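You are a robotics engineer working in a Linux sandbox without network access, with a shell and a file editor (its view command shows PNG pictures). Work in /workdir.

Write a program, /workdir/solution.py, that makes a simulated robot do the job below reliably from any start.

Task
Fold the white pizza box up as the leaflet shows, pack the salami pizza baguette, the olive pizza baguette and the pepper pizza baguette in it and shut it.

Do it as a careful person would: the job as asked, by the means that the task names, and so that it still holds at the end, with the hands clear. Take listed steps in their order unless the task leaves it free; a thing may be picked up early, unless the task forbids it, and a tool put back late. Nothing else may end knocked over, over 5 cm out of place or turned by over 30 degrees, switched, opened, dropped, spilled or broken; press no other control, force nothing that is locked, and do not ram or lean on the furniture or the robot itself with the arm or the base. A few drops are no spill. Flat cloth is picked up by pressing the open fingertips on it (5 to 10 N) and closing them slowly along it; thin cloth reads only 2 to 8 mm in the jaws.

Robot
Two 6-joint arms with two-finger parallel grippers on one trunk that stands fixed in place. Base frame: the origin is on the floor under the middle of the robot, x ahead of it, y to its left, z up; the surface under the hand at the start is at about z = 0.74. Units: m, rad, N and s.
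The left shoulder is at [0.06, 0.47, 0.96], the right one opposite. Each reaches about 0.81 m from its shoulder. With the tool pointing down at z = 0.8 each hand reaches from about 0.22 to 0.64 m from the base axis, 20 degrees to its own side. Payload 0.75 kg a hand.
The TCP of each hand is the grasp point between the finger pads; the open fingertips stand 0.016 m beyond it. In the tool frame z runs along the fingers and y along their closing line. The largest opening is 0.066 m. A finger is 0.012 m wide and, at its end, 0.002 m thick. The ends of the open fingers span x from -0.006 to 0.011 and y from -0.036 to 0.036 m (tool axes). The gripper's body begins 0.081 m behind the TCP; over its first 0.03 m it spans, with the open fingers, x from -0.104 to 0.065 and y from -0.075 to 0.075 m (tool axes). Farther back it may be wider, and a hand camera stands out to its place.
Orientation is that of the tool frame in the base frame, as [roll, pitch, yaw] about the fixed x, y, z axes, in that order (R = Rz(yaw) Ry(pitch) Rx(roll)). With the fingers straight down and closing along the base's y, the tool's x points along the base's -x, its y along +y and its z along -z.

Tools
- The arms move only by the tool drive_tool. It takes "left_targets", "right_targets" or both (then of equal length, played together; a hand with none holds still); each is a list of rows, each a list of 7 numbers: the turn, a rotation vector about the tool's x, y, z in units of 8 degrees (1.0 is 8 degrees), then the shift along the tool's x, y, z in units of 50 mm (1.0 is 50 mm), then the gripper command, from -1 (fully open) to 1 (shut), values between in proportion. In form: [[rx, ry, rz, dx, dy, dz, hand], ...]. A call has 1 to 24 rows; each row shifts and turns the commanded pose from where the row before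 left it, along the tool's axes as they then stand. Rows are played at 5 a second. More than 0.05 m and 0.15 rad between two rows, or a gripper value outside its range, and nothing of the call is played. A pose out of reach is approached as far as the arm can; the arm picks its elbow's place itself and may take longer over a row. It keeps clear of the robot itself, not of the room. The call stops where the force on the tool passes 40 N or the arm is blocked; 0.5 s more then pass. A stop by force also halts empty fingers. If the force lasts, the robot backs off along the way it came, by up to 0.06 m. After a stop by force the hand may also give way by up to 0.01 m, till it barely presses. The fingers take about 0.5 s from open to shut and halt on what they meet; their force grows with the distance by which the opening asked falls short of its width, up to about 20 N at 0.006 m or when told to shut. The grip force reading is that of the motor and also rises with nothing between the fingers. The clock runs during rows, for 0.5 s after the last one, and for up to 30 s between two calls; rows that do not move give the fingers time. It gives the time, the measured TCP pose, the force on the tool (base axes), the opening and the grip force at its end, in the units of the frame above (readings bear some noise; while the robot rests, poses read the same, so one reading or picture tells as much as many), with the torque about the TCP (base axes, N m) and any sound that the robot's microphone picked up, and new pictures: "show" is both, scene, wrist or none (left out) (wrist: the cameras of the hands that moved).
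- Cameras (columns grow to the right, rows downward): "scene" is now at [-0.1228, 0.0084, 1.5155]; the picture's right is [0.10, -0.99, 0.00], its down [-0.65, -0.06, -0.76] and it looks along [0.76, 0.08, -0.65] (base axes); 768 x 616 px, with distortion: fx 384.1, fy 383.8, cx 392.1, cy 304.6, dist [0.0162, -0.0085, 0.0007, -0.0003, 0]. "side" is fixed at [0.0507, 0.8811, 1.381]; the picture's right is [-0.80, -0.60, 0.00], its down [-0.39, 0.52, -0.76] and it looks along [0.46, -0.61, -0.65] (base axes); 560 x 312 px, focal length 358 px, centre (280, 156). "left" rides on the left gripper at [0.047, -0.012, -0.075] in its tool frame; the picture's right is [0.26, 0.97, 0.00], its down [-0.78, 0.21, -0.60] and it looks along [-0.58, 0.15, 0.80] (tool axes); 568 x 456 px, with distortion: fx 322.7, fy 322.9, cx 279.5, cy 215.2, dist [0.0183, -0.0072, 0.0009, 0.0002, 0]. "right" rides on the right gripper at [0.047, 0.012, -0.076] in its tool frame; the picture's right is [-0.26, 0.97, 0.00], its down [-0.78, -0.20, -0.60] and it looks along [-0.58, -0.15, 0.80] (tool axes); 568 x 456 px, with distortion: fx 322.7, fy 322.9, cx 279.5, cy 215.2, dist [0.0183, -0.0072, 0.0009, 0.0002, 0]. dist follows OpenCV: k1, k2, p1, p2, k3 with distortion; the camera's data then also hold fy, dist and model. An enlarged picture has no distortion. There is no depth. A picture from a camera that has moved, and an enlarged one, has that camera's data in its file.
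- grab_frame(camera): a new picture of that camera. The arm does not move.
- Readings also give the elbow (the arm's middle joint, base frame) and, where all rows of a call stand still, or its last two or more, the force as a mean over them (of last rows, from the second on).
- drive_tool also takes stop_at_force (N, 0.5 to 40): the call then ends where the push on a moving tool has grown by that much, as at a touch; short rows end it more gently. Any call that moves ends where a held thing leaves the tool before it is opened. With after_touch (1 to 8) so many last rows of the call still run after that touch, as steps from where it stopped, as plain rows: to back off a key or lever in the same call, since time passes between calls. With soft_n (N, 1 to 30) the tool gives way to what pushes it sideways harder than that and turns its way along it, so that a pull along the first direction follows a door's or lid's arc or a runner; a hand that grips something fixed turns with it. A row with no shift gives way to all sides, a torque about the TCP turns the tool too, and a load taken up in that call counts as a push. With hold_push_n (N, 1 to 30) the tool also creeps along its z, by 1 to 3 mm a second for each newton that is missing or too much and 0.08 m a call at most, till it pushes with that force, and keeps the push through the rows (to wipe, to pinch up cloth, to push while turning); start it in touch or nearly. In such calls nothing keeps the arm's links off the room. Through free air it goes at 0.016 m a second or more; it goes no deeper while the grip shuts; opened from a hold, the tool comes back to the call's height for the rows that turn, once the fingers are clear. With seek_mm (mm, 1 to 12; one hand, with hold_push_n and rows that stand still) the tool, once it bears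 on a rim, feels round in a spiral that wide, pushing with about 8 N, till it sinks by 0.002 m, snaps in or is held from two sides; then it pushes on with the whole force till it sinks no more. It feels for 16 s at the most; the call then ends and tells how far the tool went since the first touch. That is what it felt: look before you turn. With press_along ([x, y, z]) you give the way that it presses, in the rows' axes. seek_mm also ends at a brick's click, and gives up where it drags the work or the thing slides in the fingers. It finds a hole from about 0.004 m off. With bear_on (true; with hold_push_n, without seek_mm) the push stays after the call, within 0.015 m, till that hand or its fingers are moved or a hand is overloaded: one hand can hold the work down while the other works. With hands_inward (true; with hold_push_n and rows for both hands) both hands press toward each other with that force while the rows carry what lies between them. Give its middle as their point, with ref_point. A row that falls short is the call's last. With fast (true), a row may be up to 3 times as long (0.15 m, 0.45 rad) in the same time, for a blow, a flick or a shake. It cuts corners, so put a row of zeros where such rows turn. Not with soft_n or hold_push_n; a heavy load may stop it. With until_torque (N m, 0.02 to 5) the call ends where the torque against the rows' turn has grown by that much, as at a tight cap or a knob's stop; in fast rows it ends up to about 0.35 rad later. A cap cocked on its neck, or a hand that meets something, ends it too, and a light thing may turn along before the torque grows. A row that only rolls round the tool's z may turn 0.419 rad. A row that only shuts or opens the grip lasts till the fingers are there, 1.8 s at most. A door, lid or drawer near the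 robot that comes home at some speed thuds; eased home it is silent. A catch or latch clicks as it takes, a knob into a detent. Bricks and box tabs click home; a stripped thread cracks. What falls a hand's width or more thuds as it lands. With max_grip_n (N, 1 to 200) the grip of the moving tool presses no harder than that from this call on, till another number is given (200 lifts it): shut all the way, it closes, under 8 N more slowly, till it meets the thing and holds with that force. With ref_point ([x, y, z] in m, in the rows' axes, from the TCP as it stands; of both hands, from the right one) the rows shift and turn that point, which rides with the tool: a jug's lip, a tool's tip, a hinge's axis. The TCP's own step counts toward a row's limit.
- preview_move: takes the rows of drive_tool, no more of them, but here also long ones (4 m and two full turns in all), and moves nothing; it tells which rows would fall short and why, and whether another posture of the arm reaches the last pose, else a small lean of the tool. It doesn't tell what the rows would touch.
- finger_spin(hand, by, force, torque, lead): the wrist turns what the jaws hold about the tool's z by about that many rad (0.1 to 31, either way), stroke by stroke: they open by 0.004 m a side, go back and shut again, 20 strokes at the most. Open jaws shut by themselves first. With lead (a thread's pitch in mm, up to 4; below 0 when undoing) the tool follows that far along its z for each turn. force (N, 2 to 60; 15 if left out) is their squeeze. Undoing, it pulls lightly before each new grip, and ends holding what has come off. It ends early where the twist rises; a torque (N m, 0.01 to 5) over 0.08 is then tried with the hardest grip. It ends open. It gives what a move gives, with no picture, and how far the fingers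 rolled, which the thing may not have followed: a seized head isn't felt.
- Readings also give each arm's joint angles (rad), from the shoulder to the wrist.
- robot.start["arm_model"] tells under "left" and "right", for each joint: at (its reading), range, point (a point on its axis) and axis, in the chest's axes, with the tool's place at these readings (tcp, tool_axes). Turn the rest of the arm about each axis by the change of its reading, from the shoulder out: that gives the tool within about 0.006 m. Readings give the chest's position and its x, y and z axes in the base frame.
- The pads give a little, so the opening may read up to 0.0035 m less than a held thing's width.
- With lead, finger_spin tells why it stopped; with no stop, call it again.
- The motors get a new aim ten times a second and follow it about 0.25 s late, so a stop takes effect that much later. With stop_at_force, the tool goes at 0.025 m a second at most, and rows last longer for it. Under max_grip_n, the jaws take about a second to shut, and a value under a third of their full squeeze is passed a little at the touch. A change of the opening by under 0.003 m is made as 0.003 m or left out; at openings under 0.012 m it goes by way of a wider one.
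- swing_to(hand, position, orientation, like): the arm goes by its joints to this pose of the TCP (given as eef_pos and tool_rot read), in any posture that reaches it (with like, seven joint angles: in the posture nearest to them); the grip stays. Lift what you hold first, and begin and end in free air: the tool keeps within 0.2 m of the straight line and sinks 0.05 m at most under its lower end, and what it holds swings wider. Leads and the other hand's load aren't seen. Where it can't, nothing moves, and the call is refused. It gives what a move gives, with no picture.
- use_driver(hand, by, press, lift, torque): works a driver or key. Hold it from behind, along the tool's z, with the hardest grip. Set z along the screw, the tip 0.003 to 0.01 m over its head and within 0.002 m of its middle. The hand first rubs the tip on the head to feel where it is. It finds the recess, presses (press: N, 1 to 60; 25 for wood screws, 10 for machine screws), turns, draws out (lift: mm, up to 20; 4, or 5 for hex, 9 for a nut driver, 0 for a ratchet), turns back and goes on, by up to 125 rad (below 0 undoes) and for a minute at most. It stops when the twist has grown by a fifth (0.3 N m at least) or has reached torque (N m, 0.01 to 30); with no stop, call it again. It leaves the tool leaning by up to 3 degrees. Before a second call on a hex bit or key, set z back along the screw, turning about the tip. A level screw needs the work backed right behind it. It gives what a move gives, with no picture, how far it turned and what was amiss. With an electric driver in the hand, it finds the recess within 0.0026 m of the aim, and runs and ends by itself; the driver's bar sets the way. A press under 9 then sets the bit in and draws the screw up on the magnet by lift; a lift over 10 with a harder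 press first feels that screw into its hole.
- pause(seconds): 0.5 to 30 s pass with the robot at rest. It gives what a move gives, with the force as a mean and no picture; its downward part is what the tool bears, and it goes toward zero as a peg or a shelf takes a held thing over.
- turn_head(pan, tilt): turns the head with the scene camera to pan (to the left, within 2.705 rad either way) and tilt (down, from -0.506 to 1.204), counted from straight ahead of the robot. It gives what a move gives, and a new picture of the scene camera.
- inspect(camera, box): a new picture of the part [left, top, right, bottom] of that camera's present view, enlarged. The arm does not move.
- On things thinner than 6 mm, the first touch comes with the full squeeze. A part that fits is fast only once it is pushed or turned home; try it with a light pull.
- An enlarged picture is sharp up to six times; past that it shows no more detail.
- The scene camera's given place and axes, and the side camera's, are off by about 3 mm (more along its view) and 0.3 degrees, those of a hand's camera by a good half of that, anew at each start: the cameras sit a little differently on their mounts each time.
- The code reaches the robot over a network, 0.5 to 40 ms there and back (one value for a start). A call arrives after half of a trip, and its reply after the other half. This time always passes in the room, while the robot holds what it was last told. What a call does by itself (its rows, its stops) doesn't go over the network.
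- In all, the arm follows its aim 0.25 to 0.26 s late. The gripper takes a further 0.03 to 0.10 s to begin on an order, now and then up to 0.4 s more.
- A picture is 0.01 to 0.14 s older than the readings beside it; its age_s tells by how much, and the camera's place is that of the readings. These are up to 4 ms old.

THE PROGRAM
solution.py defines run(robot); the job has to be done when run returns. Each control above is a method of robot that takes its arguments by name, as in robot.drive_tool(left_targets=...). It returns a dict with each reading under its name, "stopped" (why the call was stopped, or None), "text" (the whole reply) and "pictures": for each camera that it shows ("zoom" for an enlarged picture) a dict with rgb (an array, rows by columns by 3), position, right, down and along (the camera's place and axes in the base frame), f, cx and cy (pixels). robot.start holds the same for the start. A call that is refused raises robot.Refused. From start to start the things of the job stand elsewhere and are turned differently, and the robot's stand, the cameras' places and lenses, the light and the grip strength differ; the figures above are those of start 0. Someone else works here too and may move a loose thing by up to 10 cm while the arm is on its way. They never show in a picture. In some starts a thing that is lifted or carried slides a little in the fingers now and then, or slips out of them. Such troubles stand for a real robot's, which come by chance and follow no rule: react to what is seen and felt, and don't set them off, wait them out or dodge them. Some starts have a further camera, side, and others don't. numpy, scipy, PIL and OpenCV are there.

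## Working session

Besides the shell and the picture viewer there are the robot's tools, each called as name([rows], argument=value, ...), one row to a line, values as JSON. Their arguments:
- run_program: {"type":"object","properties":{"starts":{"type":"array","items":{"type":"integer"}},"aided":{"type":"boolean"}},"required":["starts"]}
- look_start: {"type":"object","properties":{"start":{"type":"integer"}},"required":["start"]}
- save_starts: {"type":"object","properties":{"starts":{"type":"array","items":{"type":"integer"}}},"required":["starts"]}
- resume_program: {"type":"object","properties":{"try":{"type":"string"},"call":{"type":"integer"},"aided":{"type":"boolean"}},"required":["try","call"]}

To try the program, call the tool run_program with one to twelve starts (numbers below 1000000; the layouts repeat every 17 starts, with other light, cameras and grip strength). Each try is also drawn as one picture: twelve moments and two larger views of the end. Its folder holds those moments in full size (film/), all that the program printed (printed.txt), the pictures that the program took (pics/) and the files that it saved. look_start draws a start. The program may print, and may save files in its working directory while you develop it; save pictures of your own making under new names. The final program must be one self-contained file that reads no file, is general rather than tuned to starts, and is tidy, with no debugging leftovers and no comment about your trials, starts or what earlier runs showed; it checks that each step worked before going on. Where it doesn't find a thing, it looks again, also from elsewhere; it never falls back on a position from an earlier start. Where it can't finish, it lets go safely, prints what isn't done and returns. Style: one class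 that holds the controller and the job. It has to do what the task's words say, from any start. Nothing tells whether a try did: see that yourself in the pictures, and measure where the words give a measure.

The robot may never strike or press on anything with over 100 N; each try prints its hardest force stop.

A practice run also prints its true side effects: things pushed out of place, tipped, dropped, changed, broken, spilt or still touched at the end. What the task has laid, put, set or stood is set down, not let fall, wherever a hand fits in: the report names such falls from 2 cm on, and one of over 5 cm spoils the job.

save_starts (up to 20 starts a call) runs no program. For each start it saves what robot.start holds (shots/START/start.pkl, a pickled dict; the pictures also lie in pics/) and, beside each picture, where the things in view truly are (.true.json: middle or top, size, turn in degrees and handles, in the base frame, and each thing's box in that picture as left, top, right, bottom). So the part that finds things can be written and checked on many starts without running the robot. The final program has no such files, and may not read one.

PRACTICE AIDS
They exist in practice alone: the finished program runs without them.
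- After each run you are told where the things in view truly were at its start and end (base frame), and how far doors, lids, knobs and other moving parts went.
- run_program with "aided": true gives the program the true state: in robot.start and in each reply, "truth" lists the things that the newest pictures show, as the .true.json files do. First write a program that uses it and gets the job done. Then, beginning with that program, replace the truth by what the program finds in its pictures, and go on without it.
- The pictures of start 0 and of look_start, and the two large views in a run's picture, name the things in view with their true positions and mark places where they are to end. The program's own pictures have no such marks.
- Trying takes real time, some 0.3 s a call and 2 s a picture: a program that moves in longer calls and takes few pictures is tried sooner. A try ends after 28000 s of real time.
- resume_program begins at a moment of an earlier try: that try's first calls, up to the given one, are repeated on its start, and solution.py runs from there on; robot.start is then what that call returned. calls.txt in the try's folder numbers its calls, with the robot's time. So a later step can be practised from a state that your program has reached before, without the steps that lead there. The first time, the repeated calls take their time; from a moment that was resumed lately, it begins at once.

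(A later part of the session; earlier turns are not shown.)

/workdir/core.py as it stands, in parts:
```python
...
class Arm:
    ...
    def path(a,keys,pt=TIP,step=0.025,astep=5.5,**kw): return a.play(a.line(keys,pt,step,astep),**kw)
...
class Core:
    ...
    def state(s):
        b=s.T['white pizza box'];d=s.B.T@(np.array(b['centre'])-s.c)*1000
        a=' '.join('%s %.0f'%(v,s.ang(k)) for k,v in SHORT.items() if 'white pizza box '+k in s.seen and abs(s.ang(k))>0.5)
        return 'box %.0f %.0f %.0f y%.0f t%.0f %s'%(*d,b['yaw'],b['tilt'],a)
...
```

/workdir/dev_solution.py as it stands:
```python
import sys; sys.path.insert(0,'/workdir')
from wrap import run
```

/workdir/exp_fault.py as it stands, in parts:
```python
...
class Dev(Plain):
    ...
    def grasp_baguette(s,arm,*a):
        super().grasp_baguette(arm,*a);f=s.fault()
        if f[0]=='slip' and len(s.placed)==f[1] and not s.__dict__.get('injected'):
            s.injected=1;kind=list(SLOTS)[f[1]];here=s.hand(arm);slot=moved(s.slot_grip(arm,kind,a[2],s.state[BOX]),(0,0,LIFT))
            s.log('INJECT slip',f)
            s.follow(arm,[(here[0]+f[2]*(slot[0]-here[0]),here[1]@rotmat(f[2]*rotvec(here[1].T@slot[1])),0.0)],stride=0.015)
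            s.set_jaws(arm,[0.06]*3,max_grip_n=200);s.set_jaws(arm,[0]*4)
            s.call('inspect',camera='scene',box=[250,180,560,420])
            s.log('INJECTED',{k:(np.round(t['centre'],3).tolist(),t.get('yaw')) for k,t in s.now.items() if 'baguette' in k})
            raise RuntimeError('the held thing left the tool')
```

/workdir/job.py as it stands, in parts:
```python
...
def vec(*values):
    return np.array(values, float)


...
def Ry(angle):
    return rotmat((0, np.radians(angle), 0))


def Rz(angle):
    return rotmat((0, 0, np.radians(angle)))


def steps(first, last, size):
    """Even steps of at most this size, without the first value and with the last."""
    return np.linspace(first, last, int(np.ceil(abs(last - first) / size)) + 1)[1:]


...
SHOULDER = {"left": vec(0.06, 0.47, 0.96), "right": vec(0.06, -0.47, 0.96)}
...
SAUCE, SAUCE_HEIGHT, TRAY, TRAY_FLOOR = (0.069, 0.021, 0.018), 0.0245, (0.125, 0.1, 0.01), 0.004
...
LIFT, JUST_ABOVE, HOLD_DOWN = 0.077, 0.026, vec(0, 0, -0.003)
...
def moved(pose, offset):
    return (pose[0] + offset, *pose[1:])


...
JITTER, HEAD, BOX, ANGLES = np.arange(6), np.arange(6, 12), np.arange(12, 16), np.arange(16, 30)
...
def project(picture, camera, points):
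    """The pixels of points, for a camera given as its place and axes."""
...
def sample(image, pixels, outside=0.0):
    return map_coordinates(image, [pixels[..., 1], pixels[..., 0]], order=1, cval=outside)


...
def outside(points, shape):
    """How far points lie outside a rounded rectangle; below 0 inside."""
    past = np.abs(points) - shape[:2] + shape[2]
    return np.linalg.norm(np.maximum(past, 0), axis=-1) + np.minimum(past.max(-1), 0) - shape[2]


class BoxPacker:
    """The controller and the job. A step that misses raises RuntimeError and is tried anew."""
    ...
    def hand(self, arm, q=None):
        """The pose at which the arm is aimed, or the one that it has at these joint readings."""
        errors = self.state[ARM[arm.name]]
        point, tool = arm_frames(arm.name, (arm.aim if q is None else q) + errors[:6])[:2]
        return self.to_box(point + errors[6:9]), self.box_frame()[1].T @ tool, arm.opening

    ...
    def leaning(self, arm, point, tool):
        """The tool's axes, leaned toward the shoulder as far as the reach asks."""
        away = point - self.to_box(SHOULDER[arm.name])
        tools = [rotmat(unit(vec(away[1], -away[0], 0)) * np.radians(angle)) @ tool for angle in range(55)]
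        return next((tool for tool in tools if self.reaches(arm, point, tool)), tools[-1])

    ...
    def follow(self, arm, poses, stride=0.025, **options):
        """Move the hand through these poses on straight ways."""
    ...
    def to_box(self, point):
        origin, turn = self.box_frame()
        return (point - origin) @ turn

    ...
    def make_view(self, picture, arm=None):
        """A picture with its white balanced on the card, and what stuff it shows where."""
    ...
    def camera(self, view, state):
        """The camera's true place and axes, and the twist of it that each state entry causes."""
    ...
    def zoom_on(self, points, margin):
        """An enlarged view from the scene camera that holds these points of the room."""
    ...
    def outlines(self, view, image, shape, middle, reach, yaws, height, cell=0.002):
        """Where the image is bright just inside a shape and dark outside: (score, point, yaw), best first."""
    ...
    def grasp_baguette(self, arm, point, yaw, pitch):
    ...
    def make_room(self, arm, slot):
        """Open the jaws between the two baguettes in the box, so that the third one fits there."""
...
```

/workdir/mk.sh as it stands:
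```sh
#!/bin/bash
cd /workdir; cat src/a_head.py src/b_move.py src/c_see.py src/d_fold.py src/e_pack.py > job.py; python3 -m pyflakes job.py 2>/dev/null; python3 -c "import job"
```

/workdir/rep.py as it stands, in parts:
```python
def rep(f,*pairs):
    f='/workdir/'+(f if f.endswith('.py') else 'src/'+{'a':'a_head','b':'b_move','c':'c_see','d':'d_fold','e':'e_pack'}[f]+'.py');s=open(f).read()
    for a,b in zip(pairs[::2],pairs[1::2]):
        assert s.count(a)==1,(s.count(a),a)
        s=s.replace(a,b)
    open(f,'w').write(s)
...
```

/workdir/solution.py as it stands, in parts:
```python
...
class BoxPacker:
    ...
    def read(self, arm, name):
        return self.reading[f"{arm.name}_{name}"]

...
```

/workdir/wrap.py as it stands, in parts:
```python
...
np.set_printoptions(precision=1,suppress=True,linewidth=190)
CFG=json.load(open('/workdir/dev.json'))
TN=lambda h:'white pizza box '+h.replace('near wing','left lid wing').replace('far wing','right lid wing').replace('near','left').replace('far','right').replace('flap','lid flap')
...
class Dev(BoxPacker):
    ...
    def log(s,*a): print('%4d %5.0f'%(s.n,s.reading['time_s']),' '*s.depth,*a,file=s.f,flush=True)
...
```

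```bash
cd /workdir && cat > /tmp/ld.py <<'EOF'
import sys;sys.path.insert(0,'/workdir')
import pickle,glob,cv2,numpy as np
from job import *
import job
from types import SimpleNamespace
def load(run):
    rec=[r for r in pickle.load(open(f'/workdir/runs/{run}/rec.pkl','rb')) if r['kind'] in('food','sight')]
    files=sorted(glob.glob(f'/workdir/runs/{run}/pics/*.png'))
    th={}
    for f in files[-120:]:
        th[f]=cv2.imread(f)[...,::-1]
    out=[]
    for r in rec:
        m=[f for f,im in th.items() if im[::40,::40].shape==r['thumb'].shape and np.array_equal(im[::40,::40],r['thumb'])]
        if not m: continue
        s=BoxPacker.__new__(BoxPacker);s.state=r['state'];s.reading=r['reading'];s.random=np.random.default_rng(0)
        s.left,s.right=s.arms=[SimpleNamespace(name=n) for n in SHOULDER]
        arm={'left':s.left,'right':s.right,None:None}[r['arm']]
        v=s.make_view({**r['pic'],'rgb':np.ascontiguousarray(th[m[0]])},arm)
        out.append((r,s,v,m[0]))
    return out
if __name__=='__main__':
    ims=[]
    for run in('085_start158','085_start164'):
        o=load(run)
        for r,s,v,f in o: print(run,r['kind'],r['n'],f.split('/')[-1],r['args'][:2] if r['kind']=='sight' else '')
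        for r,s,v,f in o[-2:]:
            a=cv2.resize(v.picture['rgb'][...,::-1],(568,456));b=cv2.resize(cv2.cvtColor((v.sauce*255).astype('u1'),cv2.COLOR_GRAY2BGR),(568,456))
            ims.append(np.vstack([a,b]))
    cv2.imwrite('/workdir/v.png',cv2.resize(np.hstack(ims),None,fx=0.8,fy=0.8))
EOF
python3 /tmp/ld.py
```

```text
085_start158 food 463 517_zoom.png 
085_start158 food 485 540_zoom.png 
085_start158 sight 488 543_right.png (array([ 0.463     , -0.11713097,  0.73988719]), np.int64(92))
085_start158 sight 488 543_right.png (array([ 0.543     , -0.11913097,  0.73988719]), np.int64(92))
085_start158 food 504 559_zoom.png 
085_start158 food 505 560_zoom.png 
085_start158 sight 508 564_left.png (array([0.325     , 0.01351979, 0.73988719]), np.int64(88))
085_start158 sight 510 566_left.png (array([0.327     , 0.01651979, 0.73988719]), np.int64(88))
085_start158 food 530 586_zoom.png 
085_start158 sight 533 589_left.png (array([0.403     , 0.00496564, 0.73990991]), np.int64(88))
085_start158 sight 535 591_left.png (array([0.407     , 0.00896564, 0.73990991]), np.int64(86))
085_start158 food 549 605_zoom.png 
085_start158 sight 552 608_left.png (array([0.363     , 0.18141421, 0.73991451]), np.int64(124))
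085_start158 food 560 616_zoom.png 
085_start158 sight 563 619_left.png (array([0.363     , 0.18201434, 0.7399198 ]), np.int64(124))
085_start158 food 571 627_zoom.png 
085_start158 sight 574 630_left.png (array([0.363     , 0.18141697, 0.73992453]), np.int64(124))
085_start158 food 582 638_zoom.png 
085_start158 sight 585 641_left.png (array([0.363     , 0.18201962, 0.73992855]), np.int64(124))
085_start158 food 593 649_zoom.png 
085_start158 sight 596 652_left.png (array([0.363     , 0.18141377, 0.73993274]), np.int64(124))
085_start164 food 426 481_zoom.png 
085_start164 food 445 501_zoom.png 
085_start164 sight 448 504_right.png (array([ 0.415     , -0.11662763,  0.73931555]), np.int64(88))
085_start164 sight 448 504_right.png (array([ 0.495     , -0.12062763,  0.73931555]), np.int64(88))
085_start164 food 461 517_zoom.png 
085_start164 food 462 518_zoom.png 
085_start164 sight 465 521_left.png (array([ 0.485     , -0.00962763,  0.73931555]), np.int64(88))
085_start164 sight 470 526_left.png (array([ 0.487     , -0.00662763,  0.73931555]), np.int64(88))
085_start164 food 490 547_zoom.png 
085_start164 sight 493 550_left.png (array([ 0.405     , -0.00148684,  0.73933775]), np.int64(88))
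085_start164 sight 498 555_left.png (array([ 0.407     , -0.00148684,  0.73933775]), np.int64(87))
085_start164 food 519 576_zoom.png 
085_start164 sight 534 592_left.png (array([0.325     , 0.00399274, 0.73934938]), np.int64(84))
085_start164 sight 539 597_left.png (array([0.326     , 0.00799274, 0.73935278]), np.int64(86))
085_start164 food 555 613_zoom.png 
085_start164 sight 558 616_left.png (array([0.369     , 0.17668365, 0.73935756]), np.int64(112))
085_start164 sight 563 621_left.png (array([0.36      , 0.18268365, 0.73935756]), np.int64(100))
085_start164 food 572 630_zoom.png 
085_start164 sight 575 633_left.png (array([0.369     , 0.1769081 , 0.73936242]), np.int64(112))
085_start164 sight 579 637_left.png (array([0.359     , 0.1839081 , 0.73936242]), np.int64(100))
085_start164 food 588 646_zoom.png 
085_start164 sight 591 649_left.png (array([0.369     , 0.17783384, 0.73936509]), np.int64(112))
085_start164 sight 596 654_left.png (array([0.359     , 0.18383384, 0.73936509]), np.int64(100))
085_start164 food 605 663_zoom.png 
085_start164 sight 608 666_left.png (array([0.369     , 0.17732378, 0.73936887]), np.int64(112))
085_start164 sight 610 668_left.png (array([0.359     , 0.18432378, 0.73936887]), np.int64(100))
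085_start164 food 619 677_zoom.png 
085_start164 sight 622 680_left.png (array([0.369     , 0.17778114, 0.73937285]), np.int64(112))
085_start164 sight 624 682_left.png (array([0.359     , 0.18378114, 0.73937285]), np.int64(100))
```

View /workdir/v.png

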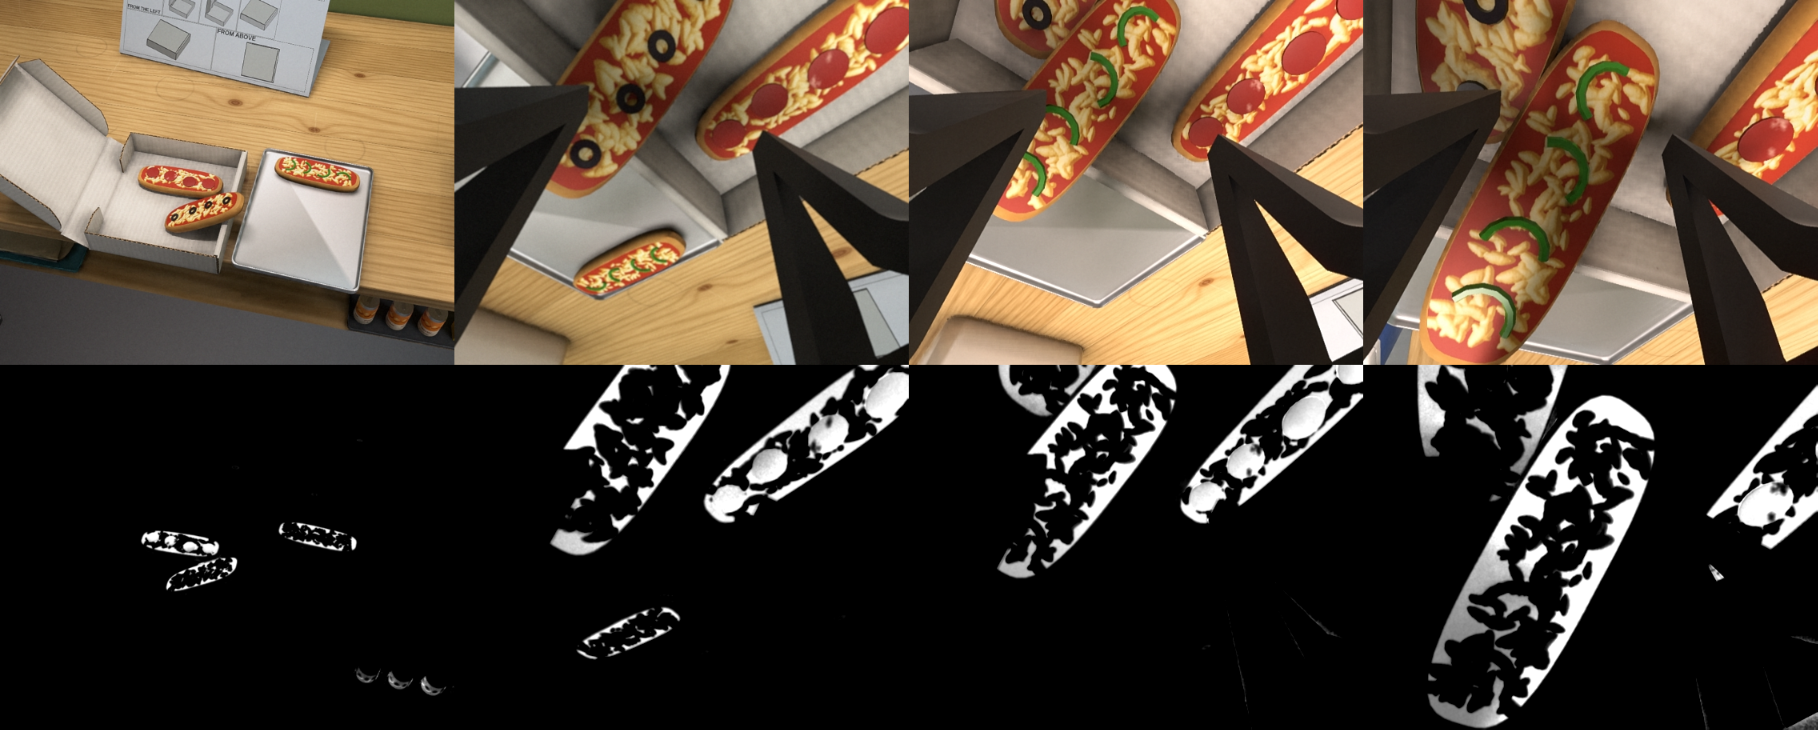

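```bash
cd /workdir && cat > /tmp/fit3.py <<'EOF'
import sys,time;sys.path.insert(0,'/tmp')
from ld import *
def fit(self,views,point,yaw):
    spots = np.array(list(product(np.arange(-0.08, 0.08, 0.0031), np.arange(-0.031, 0.032, 0.0019), [SAUCE_HEIGHT])))
    distance = outside(spots[:, :2], SAUCE)
    spots, distance = spots[np.abs(distance) < 0.006][::3], distance[np.abs(distance) < 0.006][::3]
    weights = np.where(distance < 0, 1 / (distance < 0).sum(), -1 / (distance >= 0).sum())
    mean, spread = np.r_[point + (0, 0, 0.02), yaw, 0], np.diag(vec(0.012, 0.012, 0.02, 20, 25)**2)
    for count in (8000,)+(1200,)*9:
        guesses = self.random.multivariate_normal(mean, spread, count)
        turns = Rotation.from_euler("ZY", guesses[:, 3:], degrees=True).as_matrix()
        points = guesses[:, None, :3] + spots @ turns.transpose(0, 2, 1)
        scores = np.mean([sample(view.sauce, project(view.picture, self.camera(view, self.state), points)) @ weights for view in views],0)
        best = guesses[np.argsort(-scores)[:30]]
        mean, spread = best.mean(0), 1.5*np.cov(best.T)
    return scores.max(),mean
if __name__=='__main__':
  for run in sys.argv[1:]:
    food=None
    for r,s,v,f in load(run):
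        if r['kind']=='food': food=v;continue
        if food is None: continue
        p,y=r['args'][:2]
        m=s.outlines(v, v.sauce, SAUCE, p, 0.03, y + np.arange(-12, 13), SAUCE_HEIGHT, 0.001)
        t0=time.time();sc,b=fit(s,[food,v],p,y)
        th=[t for k,t in (r['things'] or {}).items() if 'baguette' in k]
        t=min(th,key=lambda t:np.linalg.norm(np.array(t['centre'][:2])-b[:2])) if th else None
        R=Rz(b[3])@Ry(b[4]);c=b[:3]+R@vec(0,0,0.015)
        print(run[4:],r['n'],'flat %.2f'%(m[0][0] if m else 0),'| 3d %.2f rise %.0f yaw %.0f tilt %.0f'%(sc,1000*(b[2]-s.state[BOX[2]]),b[3],b[4]),'err',t and ((c-t['centre'])*1000).round(),t and (t['yaw'],t['tilt']),'%.1fs'%(time.time()-t0))
EOF
python3 /tmp/fit3.py 085_start158 085_start164 085_start159 085_start154
```

```text
start158 488 flat 0.30 | 3d 0.48 rise -2 yaw 92 tilt -1 err [ 0.  1. -1.] (-88.0, 0) 0.5s
start158 488 flat 0.39 | 3d 0.51 rise 4 yaw 95 tilt -6 err [-6.  1.  5.] (-90.0, 0) 0.4s
start158 508 flat 0.40 | 3d 0.53 rise -4 yaw 88 tilt -1 err [ 2.  1. -3.] (-91.0, 0) 0.4s
start158 510 flat 0.41 | 3d 0.53 rise -4 yaw 88 tilt -0 err [ 2.  1. -3.] (-91.0, 0) 0.4s
start158 533 flat 0.32 | 3d 0.42 rise -4 yaw 87 tilt -0 err [ 2. -0. -3.] (-93.0, 0) 0.4s
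start158 535 flat 0.37 | 3d 0.44 rise -4 yaw 86 tilt 1 err [ 3. -1. -3.] (-93.0, 0) 0.4s
start158 552 flat 0.16 | 3d 0.47 rise 28 yaw 96 tilt 33 err [ 1.  2. -3.] (-85.0, 32) 0.4s
start158 563 flat 0.17 | 3d 0.47 rise 28 yaw 96 tilt 32 err [ 1.  3. -2.] (-85.0, 32) 0.4s
start158 574 flat 0.17 | 3d 0.48 rise 28 yaw 96 tilt 32 err [ 1.  3. -3.] (-85.0, 32) 0.4s
start158 585 flat 0.16 | 3d 0.47 rise 28 yaw 96 tilt 33 err [ 1.  2. -3.] (-85.0, 32) 0.4s
start158 596 flat 0.16 | 3d 0.47 rise 28 yaw 96 tilt 32 err [ 1.  3. -3.] (-85.0, 32) 0.4s
start164 448 flat 0.25 | 3d 0.42 rise 1 yaw 86 tilt -0 err [3. 3. 1.] (86.0, 0) 0.4s
start164 448 flat 0.38 | 3d 0.49 rise 5 yaw 93 tilt -6 err [-0.  3.  5.] (88.0, 0) 0.4s
start164 465 flat 0.36 | 3d 0.49 rise -1 yaw 90 tilt -2 err [ 4.  2. -0.] (89.0, 0) 0.4s
start164 470 flat 0.49 | 3d 0.58 rise 0 yaw 90 tilt -2 err [3. 2. 1.] (89.0, 0) 0.4s
start164 493 flat 0.41 | 3d 0.47 rise -1 yaw 87 tilt 1 err [ 4.  1. -1.] (87.0, 0) 0.4s
start164 498 flat 0.41 | 3d 0.47 rise -1 yaw 87 tilt 0 err [ 4.  1. -1.] (87.0, 0) 0.4s
start164 534 flat 0.41 | 3d 0.52 rise 0 yaw 86 tilt -3 err [3. 3. 1.] (85.0, 0) 0.4s
start164 539 flat 0.46 | 3d 0.55 rise -0 yaw 85 tilt -1 err [4. 1. 0.] (85.0, 0) 0.4s
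start164 558 flat 0.21 | 3d 0.37 rise 32 yaw 83 tilt 33 err [ 3.  2. -0.] (80.0, 34) 0.4s
start164 563 flat 0.00 | 3d 0.45 rise 32 yaw 81 tilt 33 err [3. 2. 0.] (80.0, 34) 0.4s
start164 575 flat 0.21 | 3d 0.37 rise 31 yaw 83 tilt 33 err [ 3.  3. -1.] (80.0, 34) 0.4s
start164 579 flat 0.00 | 3d 0.44 rise 33 yaw 81 tilt 33 err [3. 2. 1.] (80.0, 34) 0.4s
start164 591 flat 0.21 | 3d 0.37 rise 31 yaw 82 tilt 33 err [ 3.  3. -1.] (80.0, 34) 0.4s
start164 596 flat 0.00 | 3d 0.44 rise 33 yaw 81 tilt 33 err [2. 2. 1.] (80.0, 34) 0.4s
start164 608 flat 0.21 | 3d 0.37 rise 32 yaw 83 tilt 33 err [ 3.  3. -0.] (80.0, 34) 0.4s
start164 610 flat 0.00 | 3d 0.44 rise 33 yaw 82 tilt 33 err [3. 1. 1.] (80.0, 34) 0.4s
start164 622 flat 0.20 | 3d 0.37 rise 32 yaw 83 tilt 33 err [ 3.  3. -0.] (80.0, 34) 0.4s
start164 624 flat 0.00 | 3d 0.44 rise 33 yaw 81 tilt 33 err [2. 2. 1.] (80.0, 34) 0.4s
start159 496 flat 0.31 | 3d 0.49 rise -3 yaw 92 tilt -1 err [ 2.  0. -2.] (-88.0, 0) 0.4s
start159 496 flat 0.37 | 3d 0.50 rise 1 yaw 94 tilt -5 err [-1. -0.  2.] (-90.0, 0) 0.4s
start159 514 flat 0.44 | 3d 0.59 rise 1 yaw 90 tilt -4 err [-1.  0.  2.] (-90.0, 0) 0.4s
start159 519 flat 0.48 | 3d 0.62 rise 1 yaw 91 tilt -3 err [-0. -0.  2.] (-90.0, 0) 0.4s
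start159 543 flat 0.34 | 3d 0.47 rise -1 yaw 90 tilt -1 err [-0.  0.  0.] (-91.0, 0) 0.4s
start159 548 flat 0.40 | 3d 0.52 rise 1 yaw 91 tilt -3 err [-1.  1.  2.] (-91.0, 0) 0.4s
start159 567 flat 0.35 | 3d 0.46 rise -2 yaw 90 tilt -0 err [ 0.  1. -0.] (-90.0, 0) 0.4s
start159 571 flat 0.39 | 3d 0.49 rise -1 yaw 91 tilt -1 err [-0.  1.  1.] (-90.0, 0) 0.4s
start159 612 flat 0.37 | 3d 0.50 rise -0 yaw 88 tilt -1 err [1. 0. 1.] (-93.0, 0) 0.4s
start159 617 flat 0.46 | 3d 0.58 rise 1 yaw 89 tilt -3 err [0. 1. 2.] (-93.0, 0) 0.4s
start154 520 flat 0.29 | 3d 0.51 rise -2 yaw 87 tilt 1 err [ 7. -2. -2.] (-91.0, 0) 0.4s
start154 520 flat 0.35 | 3d 0.52 rise 8 yaw 93 tilt -9 err [-1. -0.  9.] (-93.0, 0) 0.4s
start154 538 flat 0.47 | 3d 0.60 rise 2 yaw 89 tilt -3 err [ 4. -2.  3.] (-92.0, 0) 0.4s
start154 543 flat 0.49 | 3d 0.61 rise 2 yaw 89 tilt -3 err [ 4. -1.  3.] (-92.0, 0) 0.4s
start154 563 flat 0.48 | 3d 0.60 rise 3 yaw 88 tilt -4 err [ 4. -1.  4.] (-93.0, 0) 0.4s
start154 568 flat 0.49 | 3d 0.61 rise 3 yaw 88 tilt -3 err [ 4. -1.  4.] (-93.0, 0) 0.4s
start154 594 flat 0.40 | 3d 0.52 rise 1 yaw 87 tilt -2 err [ 4. -1.  2.] (-94.0, 0) 0.4s
start154 599 flat 0.42 | 3d 0.54 rise 1 yaw 87 tilt -2 err [ 4. -1.  2.] (-94.0, 0) 0.4s
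start154 639 flat 0.40 | 3d 0.55 rise 1 yaw 85 tilt -1 err [ 4. -1.  2.] (-96.0, 0) 0.4s
start154 644 flat 0.48 | 3d 0.61 rise 3 yaw 85 tilt -3 err [ 4. -1.  3.] (-96.0, 0) 0.4s
```

```bash
cd /workdir && cp job.py job_ctx17.py && cp -r src src_ctx17 && cat rep.py && python3 - <<'EOF'
from rep import rep, between
rep('e','''        """Place a baguette exactly by a hand's camera."""
        matches = self.outlines(view, view.sauce, SAUCE, point, 0.03, yaw + np.arange(-12, 13), SAUCE_HEIGHT, 0.001)
        if not matches or matches[0][0] < 0.2:
            raise RuntimeError("the baguette isn't where it was")
        return matches[0][1:]
''','''        """Place a baguette exactly by a hand's camera, whether it lies flat or leans on something."""
        matches = self.outlines(view, view.sauce, SAUCE, point, 0.03, yaw + np.arange(-12, 13), SAUCE_HEIGHT, 0.001)
        flat_score = matches[0][0] if matches else 0
        if flat_score < 0.3:
            score, *leaning = self.fit_baguette((self.food_view, view), point, yaw)
            if score > 0.3 and self.to_box(leaning[0])[2] > 0.014:
                return leaning
        if flat_score < 0.2:
            raise RuntimeError("the baguette isn't where it was")
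        return matches[0][1:]
''')
rep('c','''    def find_food(self):
''','''    def fit_baguette(self, views, point, yaw):
        """Fit a topping's outline to several views with its height and tilt free: (score, point, yaw)."""
        spots = np.array(list(product(steps(-0.08, 0.08, 0.0055), steps(-0.03, 0.03, 0.0032), [SAUCE_HEIGHT])))
        distance = outside(spots[:, :2], SAUCE)
        inner, outer = (np.abs(distance - at) < 0.003 for at in (-0.003, 0.003))
        spots, weights = spots[inner | outer], (inner / inner.sum() - outer / outer.sum())[inner | outer]
        pose = np.r_[point[:2], self.state[BOX[2]] + 0.02, yaw, 0]
        spread = np.diag(vec(0.012, 0.012, 0.02, 20, 25)**2)
        for count in [12000] + [1200] * 9:
            poses = self.random.multivariate_normal(pose, spread, count)
            turns = Rotation.from_euler("ZY", poses[:, 3:], degrees=True).as_matrix()
            points = poses[:, None, :3] + spots @ turns.transpose(0, 2, 1)
            seen = [sample(view.sauce, project(view.picture, self.camera(view, self.state), points))
                    for view in views]
            scores = np.mean(seen, 0) @ weights
            best = poses[np.argsort(scores)[-30:]]
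            pose, spread = best.mean(0), 1.5 * np.cov(best.T)
        return scores.max(), pose[:3], pose[3]

    def find_food(self):
''')
rep('c','''        view, food = self.zoom_on(middle + np.outer((-1, 1), (0, 0.12, 0)), 0.24), {}
        matches = self.outlines(view, view.sauce, SAUCE, middle, 0.32, np.arange(0, 180, 4), SAUCE_HEIGHT)
''','''        view = self.food_view = self.zoom_on(middle + np.outer((-1, 1), (0, 0.12, 0)), 0.24)
        food = {}
        matches = self.outlines(view, view.sauce, SAUCE, middle, 0.32, np.arange(0, 180, 4), SAUCE_HEIGHT)
''')
rep('b','''        self.tray = None
''','''        self.tray = self.food_view = None
''')
rep('e','''[:2]).max() > 0.1:
            self.make_room(arm, slot)
        self.grasp_baguette(arm, *wanted[kind], pitch)
        for _ in range(2):
            self.follow(arm, [moved(slot, (0, 0, LIFT))], stride=0.015)
''','''[:2]).max() > 0.15:
            self.make_room(arm, slot)
        self.grasp_baguette(arm, *wanted[kind], pitch)
        height = max(LIFT, self.hand(arm)[0][2] - slot[0][2])
        for _ in range(2):
            self.follow(arm, [moved(slot, (0, 0, height))], stride=0.015)
''')
EOF
./mk.sh; cat > /tmp/fit4.py <<'EOF'
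import sys,time;sys.path.insert(0,'/tmp')
from ld import *
worst=[]
for run in sys.argv[1:]:
    food=None
    for r,s,v,f in load(run):
        if r['kind']=='food': food=v;continue
        if food is None: continue
        p,y=r['args'][:2]
        m=s.outlines(v, v.sauce, SAUCE, p, 0.03, y + np.arange(-12, 13), SAUCE_HEIGHT, 0.001)
        fl=m[0][0] if m else 0
        res=[s.fit_baguette([food,v],p,y) for _ in range(3)]
        rises=[1000*s.to_box(x[1])[2] for x in res]
        worst.append((fl,max(rises)))
        if fl<0.3 or max(rises)>9: print(run[4:],r['n'],'flat %.2f'%fl,[('%.2f'%x[0],round(z),round(x[2])) for x,z in zip(res,rises)])
print(len(worst))
EOF
python3 /tmp/fit4.py $(cd runs; ls -d 085_*)
```

```text
def rep(f,*pairs):
    f='/workdir/'+(f if f.endswith('.py') else 'src/'+{'a':'a_head','b':'b_move','c':'c_see','d':'d_fold','e':'e_pack'}[f]+'.py');s=open(f).read()
    for a,b in zip(pairs[::2],pairs[1::2]):
        assert s.count(a)==1,(s.count(a),a)
        s=s.replace(a,b)
    open(f,'w').write(s)
def between(part,a,b,new):
    f='/workdir/src/'+{'a':'a_head','b':'b_move','c':'c_see','d':'d_fold','e':'e_pack'}[part]+'.py';s=open(f).read()
    i=s.index(a);j=s.index(b,i);open(f,'w').write(s[:i]+new+s[j:])
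start154 520 flat 0.29 [('0.47', 1, 89), ('0.47', 1, 89), ('0.47', 1, 89)]
start155 461 flat 0.26 [('0.40', 3, 83), ('0.40', 3, 83), ('0.40', 3, 83)]
start155 507 flat 0.24 [('0.36', 1, 82), ('0.36', 1, 82), ('0.36', 1, 82)]
start155 553 flat 0.23 [('0.35', 2, 77), ('0.35', 2, 77), ('0.35', 2, 77)]
start158 488 flat 0.30 [('0.46', 1, 92), ('0.46', 1, 92), ('0.46', 1, 92)]
start158 552 flat 0.16 [('0.46', 29, 96), ('0.27', 42, 94), ('0.46', 29, 96)]
start158 563 flat 0.17 [('0.46', 30, 96), ('0.46', 30, 96), ('0.46', 30, 96)]
start158 574 flat 0.17 [('0.46', 29, 96), ('0.46', 29, 96), ('0.46', 29, 96)]
start158 585 flat 0.16 [('0.46', 30, 96), ('0.46', 30, 96), ('0.46', 30, 96)]
start158 596 flat 0.16 [('0.45', 30, 96), ('0.40', 10, 98), ('0.45', 30, 96)]
start161 623 flat 0.28 [('0.45', 5, 94), ('0.45', 5, 94), ('0.45', 5, 94)]
start162 469 flat 0.26 [('0.45', 2, 84), ('0.45', 2, 84), ('0.45', 2, 84)]
start163 474 flat 0.25 [('0.41', 1, 93), ('0.41', 1, 93), ('0.41', 1, 93)]
start164 448 flat 0.25 [('0.43', 3, 87), ('0.43', 3, 87), ('0.43', 3, 87)]
start164 558 flat 0.21 [('0.46', 31, 81), ('0.46', 31, 81), ('0.42', 30, 83)]
start164 563 flat 0.00 [('0.52', 32, 82), ('0.52', 32, 82), ('0.52', 32, 82)]
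start164 575 flat 0.21 [('0.46', 34, 82), ('0.46', 34, 82), ('0.46', 34, 82)]
start164 579 flat 0.00 [('0.52', 32, 82), ('0.52', 32, 82), ('0.52', 32, 82)]
start164 591 flat 0.21 [('0.46', 33, 82), ('0.46', 33, 82), ('0.46', 33, 82)]
start164 596 flat 0.00 [('0.53', 32, 82), ('0.53', 32, 82), ('0.53', 32, 82)]
start164 608 flat 0.21 [('0.46', 34, 82), ('0.47', 34, 82), ('0.47', 34, 82)]
start164 610 flat 0.00 [('0.53', 32, 82), ('0.53', 32, 82), ('0.53', 32, 82)]
start164 622 flat 0.20 [('0.46', 34, 82), ('0.46', 34, 82), ('0.46', 34, 82)]
start164 624 flat 0.00 [('0.53', 32, 82), ('0.53', 32, 82), ('0.53', 32, 82)]
start166 459 flat 0.28 [('0.47', -2, 97), ('0.47', -2, 97), ('0.47', -2, 97)]
start500003 472 flat 0.28 [('0.47', 0, 85), ('0.47', 0, 85), ('0.47', 0, 85)]
115
```

```bash
cd /workdir && python3 - <<'EOF'
from rep import rep
rep('c','for count in [12000] + [1200] * 9:','for count in [20000] + [5000] * 11:','best = poses[np.argsort(scores)[-30:]]','best = poses[np.argsort(scores)[-100:]]')
EOF
./mk.sh; sed -i 's/range(3)\]/range(6)]/' /tmp/fit4.py; time python3 /tmp/fit4.py 085_start158 085_start164 | cut -c1-170; grep -n "FOOD\|MISS\|arrange\|drag_tray\|fetch_box\|== 1[0-9]\|LAYOUT\|TABLE" runs/085_start155/log.txt | cut -c1-230
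```

```text
start158 488 flat 0.30 [('0.46', 1, 92), ('0.46', 1, 92), ('0.46', 1, 92), ('0.46', 1, 92), ('0.46', 1, 92), ('0.46', 1, 92)]
start158 552 flat 0.16 [('0.46', 30, 96), ('0.46', 30, 96), ('0.46', 30, 96), ('0.46', 30, 96), ('0.46', 30, 96), ('0.46', 30, 96)]
start158 563 flat 0.17 [('0.46', 30, 96), ('0.46', 30, 96), ('0.46', 30, 96), ('0.46', 30, 96), ('0.46', 30, 96), ('0.46', 30, 96)]
start158 574 flat 0.17 [('0.46', 29, 96), ('0.46', 29, 96), ('0.46', 29, 96), ('0.46', 29, 96), ('0.46', 29, 96), ('0.46', 29, 96)]
start158 585 flat 0.16 [('0.46', 30, 96), ('0.46', 30, 96), ('0.46', 30, 96), ('0.46', 30, 96), ('0.46', 30, 96), ('0.46', 30, 96)]
start158 596 flat 0.16 [('0.45', 30, 96), ('0.45', 30, 96), ('0.45', 30, 96), ('0.45', 30, 96), ('0.45', 30, 96), ('0.45', 30, 96)]
start164 448 flat 0.25 [('0.43', 3, 87), ('0.43', 3, 87), ('0.43', 3, 87), ('0.43', 3, 87), ('0.43', 3, 87), ('0.43', 3, 87)]
start164 558 flat 0.21 [('0.46', 31, 81), ('0.46', 31, 81), ('0.46', 31, 81), ('0.46', 31, 81), ('0.46', 31, 81), ('0.46', 31, 81)]
start164 563 flat 0.00 [('0.52', 32, 82), ('0.52', 32, 82), ('0.52', 32, 82), ('0.52', 32, 82), ('0.52', 32, 82), ('0.52', 32, 82)]
start164 575 flat 0.21 [('0.46', 34, 82), ('0.46', 34, 82), ('0.46', 34, 82), ('0.46', 34, 82), ('0.46', 34, 82), ('0.46', 34, 82)]
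start164 579 flat 0.00 [('0.52', 32, 82), ('0.52', 32, 82), ('0.52', 32, 82), ('0.52', 32, 82), ('0.52', 32, 82), ('0.52', 32, 82)]
start164 591 flat 0.21 [('0.46', 34, 82), ('0.46', 34, 82), ('0.46', 34, 82), ('0.46', 34, 82), ('0.46', 34, 82), ('0.46', 34, 82)]
start164 596 flat 0.00 [('0.53', 32, 82), ('0.53', 32, 82), ('0.53', 32, 82), ('0.53', 32, 82), ('0.53', 32, 82), ('0.53', 32, 82)]
start164 608 flat 0.21 [('0.47', 34, 82), ('0.47', 34, 82), ('0.47', 34, 82), ('0.47', 34, 82), ('0.47', 34, 82), ('0.47', 34, 82)]
start164 610 flat 0.00 [('0.53', 32, 82), ('0.53', 32, 82), ('0.53', 32, 82), ('0.53', 32, 82), ('0.53', 32, 82), ('0.53', 32, 82)]
start164 622 flat 0.20 [('0.46', 34, 82), ('0.46', 34, 82), ('0.46', 34, 82), ('0.46', 34, 82), ('0.46', 34, 82), ('0.46', 34, 82)]
start164 624 flat 0.00 [('0.53', 32, 82), ('0.53', 32, 82), ('0.53', 32, 82), ('0.53', 32, 82), ('0.53', 32, 82), ('0.53', 32, 82)]
29
8:   8    13   LAYOUT 2 ['fetch']
9:   9    13   TABLE edge 0.296 free [0.004, 0.688]
10:  10    13   FOOD salami [ 533. -119.] 88 err [ -3. -12.] 1 | pepper [375. -97.] 84 err [ -2. -11.] 1 | olive [ 453. -107.] 84 err [ -3. -10.] -1 | tray [ 455. -107.] -6
454: 427  1185  == 10 let go of the box
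463: 434  1198  == 11 pack the salami baguette
466: 436  1198   FOOD salami [ 533. -115.] 88 err [-3. -8.] 1 | pepper [375. -95.] 84 err [-2. -9.] 1 | olive [ 455. -105.] 84 err [-1. -8.] -1 | tray [ 456. -104.] -6
467: 436  1198   arrange
494: 457  1232    drag_tray [-83.  80.   0.]
495: 458  1232     FOOD salami [ 533. -115.] 88 err [-3. -8.] 1 | pepper [375. -93.] 84 err [-2. -7.] 1 | olive [ 455. -105.] 84 err [-1. -8.] -1 | tray [ 455. -105.] -6
513: 476  1264     FOOD salami [459. -54.] 80 err [-2. -8.] -1 | olive [381. -36.] 80 err [-2. -8.] 1 | pepper [297. -18.] 84 err [-2. -8.] 2 | tray [382. -34.] -12
514: 477  1264   FOOD salami [459. -55.] 80 err [-2. -9.] -1 | olive [381. -35.] 80 err [-2. -7.] 1 | pepper [297. -17.] 84 err [-2. -7.] 2 | tray [383. -35.] -12
515: 477  1264  MISS the salami baguette is out of reach < pack
522: 482  1266   FOOD salami [459. -53.] 80 err [-2. -7.] -1 | olive [381. -35.] 80 err [-2. -7.] 1 | pepper [297. -17.] 84 err [-2. -7.] 2 | tray [384. -34.] -12
523: 482  1266   arrange
550: 503  1305    drag_tray [-21.  20.   0.]
551: 504  1305     FOOD salami [459. -55.] 80 err [-2. -9.] -1 | olive [381. -35.] 80 err [-2. -7.] 1 | pepper [297. -17.] 84 err [-2. -7.] 1 | tray [383. -35.] -12
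569: 522  1336     FOOD salami [453. -48.] 80 err [-1. -7.] 0 | olive [375. -30.] 80 err [-1. -8.] 2 | pepper [285.  -8.] 76 err [-2. -7.] -2 | tray [376. -28.] -12
570: 523  1336   FOOD salami [453. -48.] 80 err [-1. -7.] 0 | olive [375. -28.] 80 err [-1. -6.] 2 | pepper [285.  -8.] 76 err [-2. -7.] -2 | tray [377. -29.] -12
571: 523  1336  MISS the salami baguette is out of reach < pack
578: 528  1338   FOOD salami [453. -49.] 80 err [-1. -8.] 0 | olive [375. -29.] 80 err [-1. -7.] 2 | pepper [285.  -9.] 76 err [-2. -8.] -2 | tray [376. -28.] -12
579: 528  1338   arrange
606: 549  1376    drag_tray [-20.  10.   0.]
607: 550  1376     FOOD salami [453. -48.] 80 err [-1. -7.] 0 | olive [375. -30.] 80 err [-1. -8.] 2 | pepper [285.  -8.] 76 err [-2. -7.] -2 | tray [377. -29.] -12
625: 568  1407     FOOD salami [441. -43.] 80 err [-1. -9.] 1 | olive [363. -21.] 76 err [-1. -7.] -1 | pepper [273.  -1.] 76 err [-3. -9.] -1 | tray [364. -21.] -12
626: 569  1407   FOOD salami [441. -43.] 80 err [-1. -9.] 1 | olive [363. -21.] 76 err [-1. -7.] -1 | pepper [273.  -1.] 76 err [-3. -9.] -1 | tray [365. -20.] -14
652: 596  1449  == 12 pack the olive baguette
655: 598  1449   FOOD salami [427. 226.] 96 err [-2. -7.] 1 | olive [363. -22.] 76 err [-1. -8.] -1 | pepper [273.   0.] 76 err [-3. -8.] -1 | tray [364. -21.] -12
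682: 626  1491  == 13 pack the pepper baguette
685: 628  1491   FOOD salami [427. 226.] 96 err [-1. -7.] 1 | pepper [273.  -0.] 76 err [-3. -8.] -1 | olive [323. 212.] 96 err [-1. -8.] 2 | tray [365. -22.] -12
725: 667  1555  == 14 put the tray back
726: 667  1555  drag_tray [ 93. -86.  -0.]
727: 668  1555   FOOD salami [437. 226.] 96 err [-1. -8.] 1 | pepper [377. 216.] 96 err [ 0. -7.] 1 | olive [313. 214.] 96 err [-2. -6.] 1 | tray [372. -23.] -14
742: 685  1590   FOOD salami [437. 225.] 96 err [-1. -9.] 1 | pepper [377. 215.] 96 err [ 0. -8.] 1 | olive [313. 213.] 96 err [-2. -7.] 1 | tray [ 463. -107.] -12
744: 686  1591  == 15 shut the lid
real	6m26.117s
user	9m16.934s
sys	0m36.165s
```

```bash
cd /workdir && python3 - <<'EOF'
s=open('exp_fault.py').read()
s=s.replace("s.log('INJECT slip',f)\n","s.log('INJECT slip',f);f=list(f)\n            if f[2]<0: f[2]=(f[2]-here[0][1])/(slot[0][1]-here[0][1])\n")
s=s.replace("(np.round(t['centre'],3).tolist(),t.get('yaw'))","(np.round(s.to_box(np.array(t['centre'])),3).tolist(),t.get('yaw'),t.get('tilt'))")
open('exp_fault.py','w').write(s)
import json
F={0:[0,-0.08],1:[1,-0.08],2:[2,-0.095],3:[0,-0.12],4:[1,-0.125],5:[2,-0.12],6:[0,-0.145],7:[1,-0.05],8:[2,-0.055],9:[1,-0.10],10:[2,-0.15],11:[0,-0.105]}
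json.dump({"until":15,"oracle":False,"misses":7,"film":[],"exp":"exp_fault.py","faults":{str(k):["slip",*v] for k,v in F.items()}},open('dev.json','w'))
EOF
timeout 900 python3 dry2.py 2>&1 | tail -5; cp dev_solution.py solution.py
```

```text
   fold_wing l q2 -1; shut_lid hands 12; push_lid hands 14
L15 rows 3355 [402. 265.] [402. 190.] [410. 160.] [410. 170.] [378. 249.] tray r [-127.   90.] l0 l10 l26 tray r [127. -90.] [418. 170.] 
   tip_blank r room -2; roll_wall l jump -22; fold_wing l q2 -1; drag r room -24; lift_off r room -6; lower_lid r room 9; shut_lid hands 12; push_lid hands 14
L16 rows 3254 [402. 200.] [402. 190.] [410.  57.] [410. 170.] [378.  56.] tray r [-16.   0.] r26 r10 r26 [418. 132.] 
   roll_wall l jump -22; fold_wing l q2 -1; shut_lid hands 12; push_lid hands 14
```

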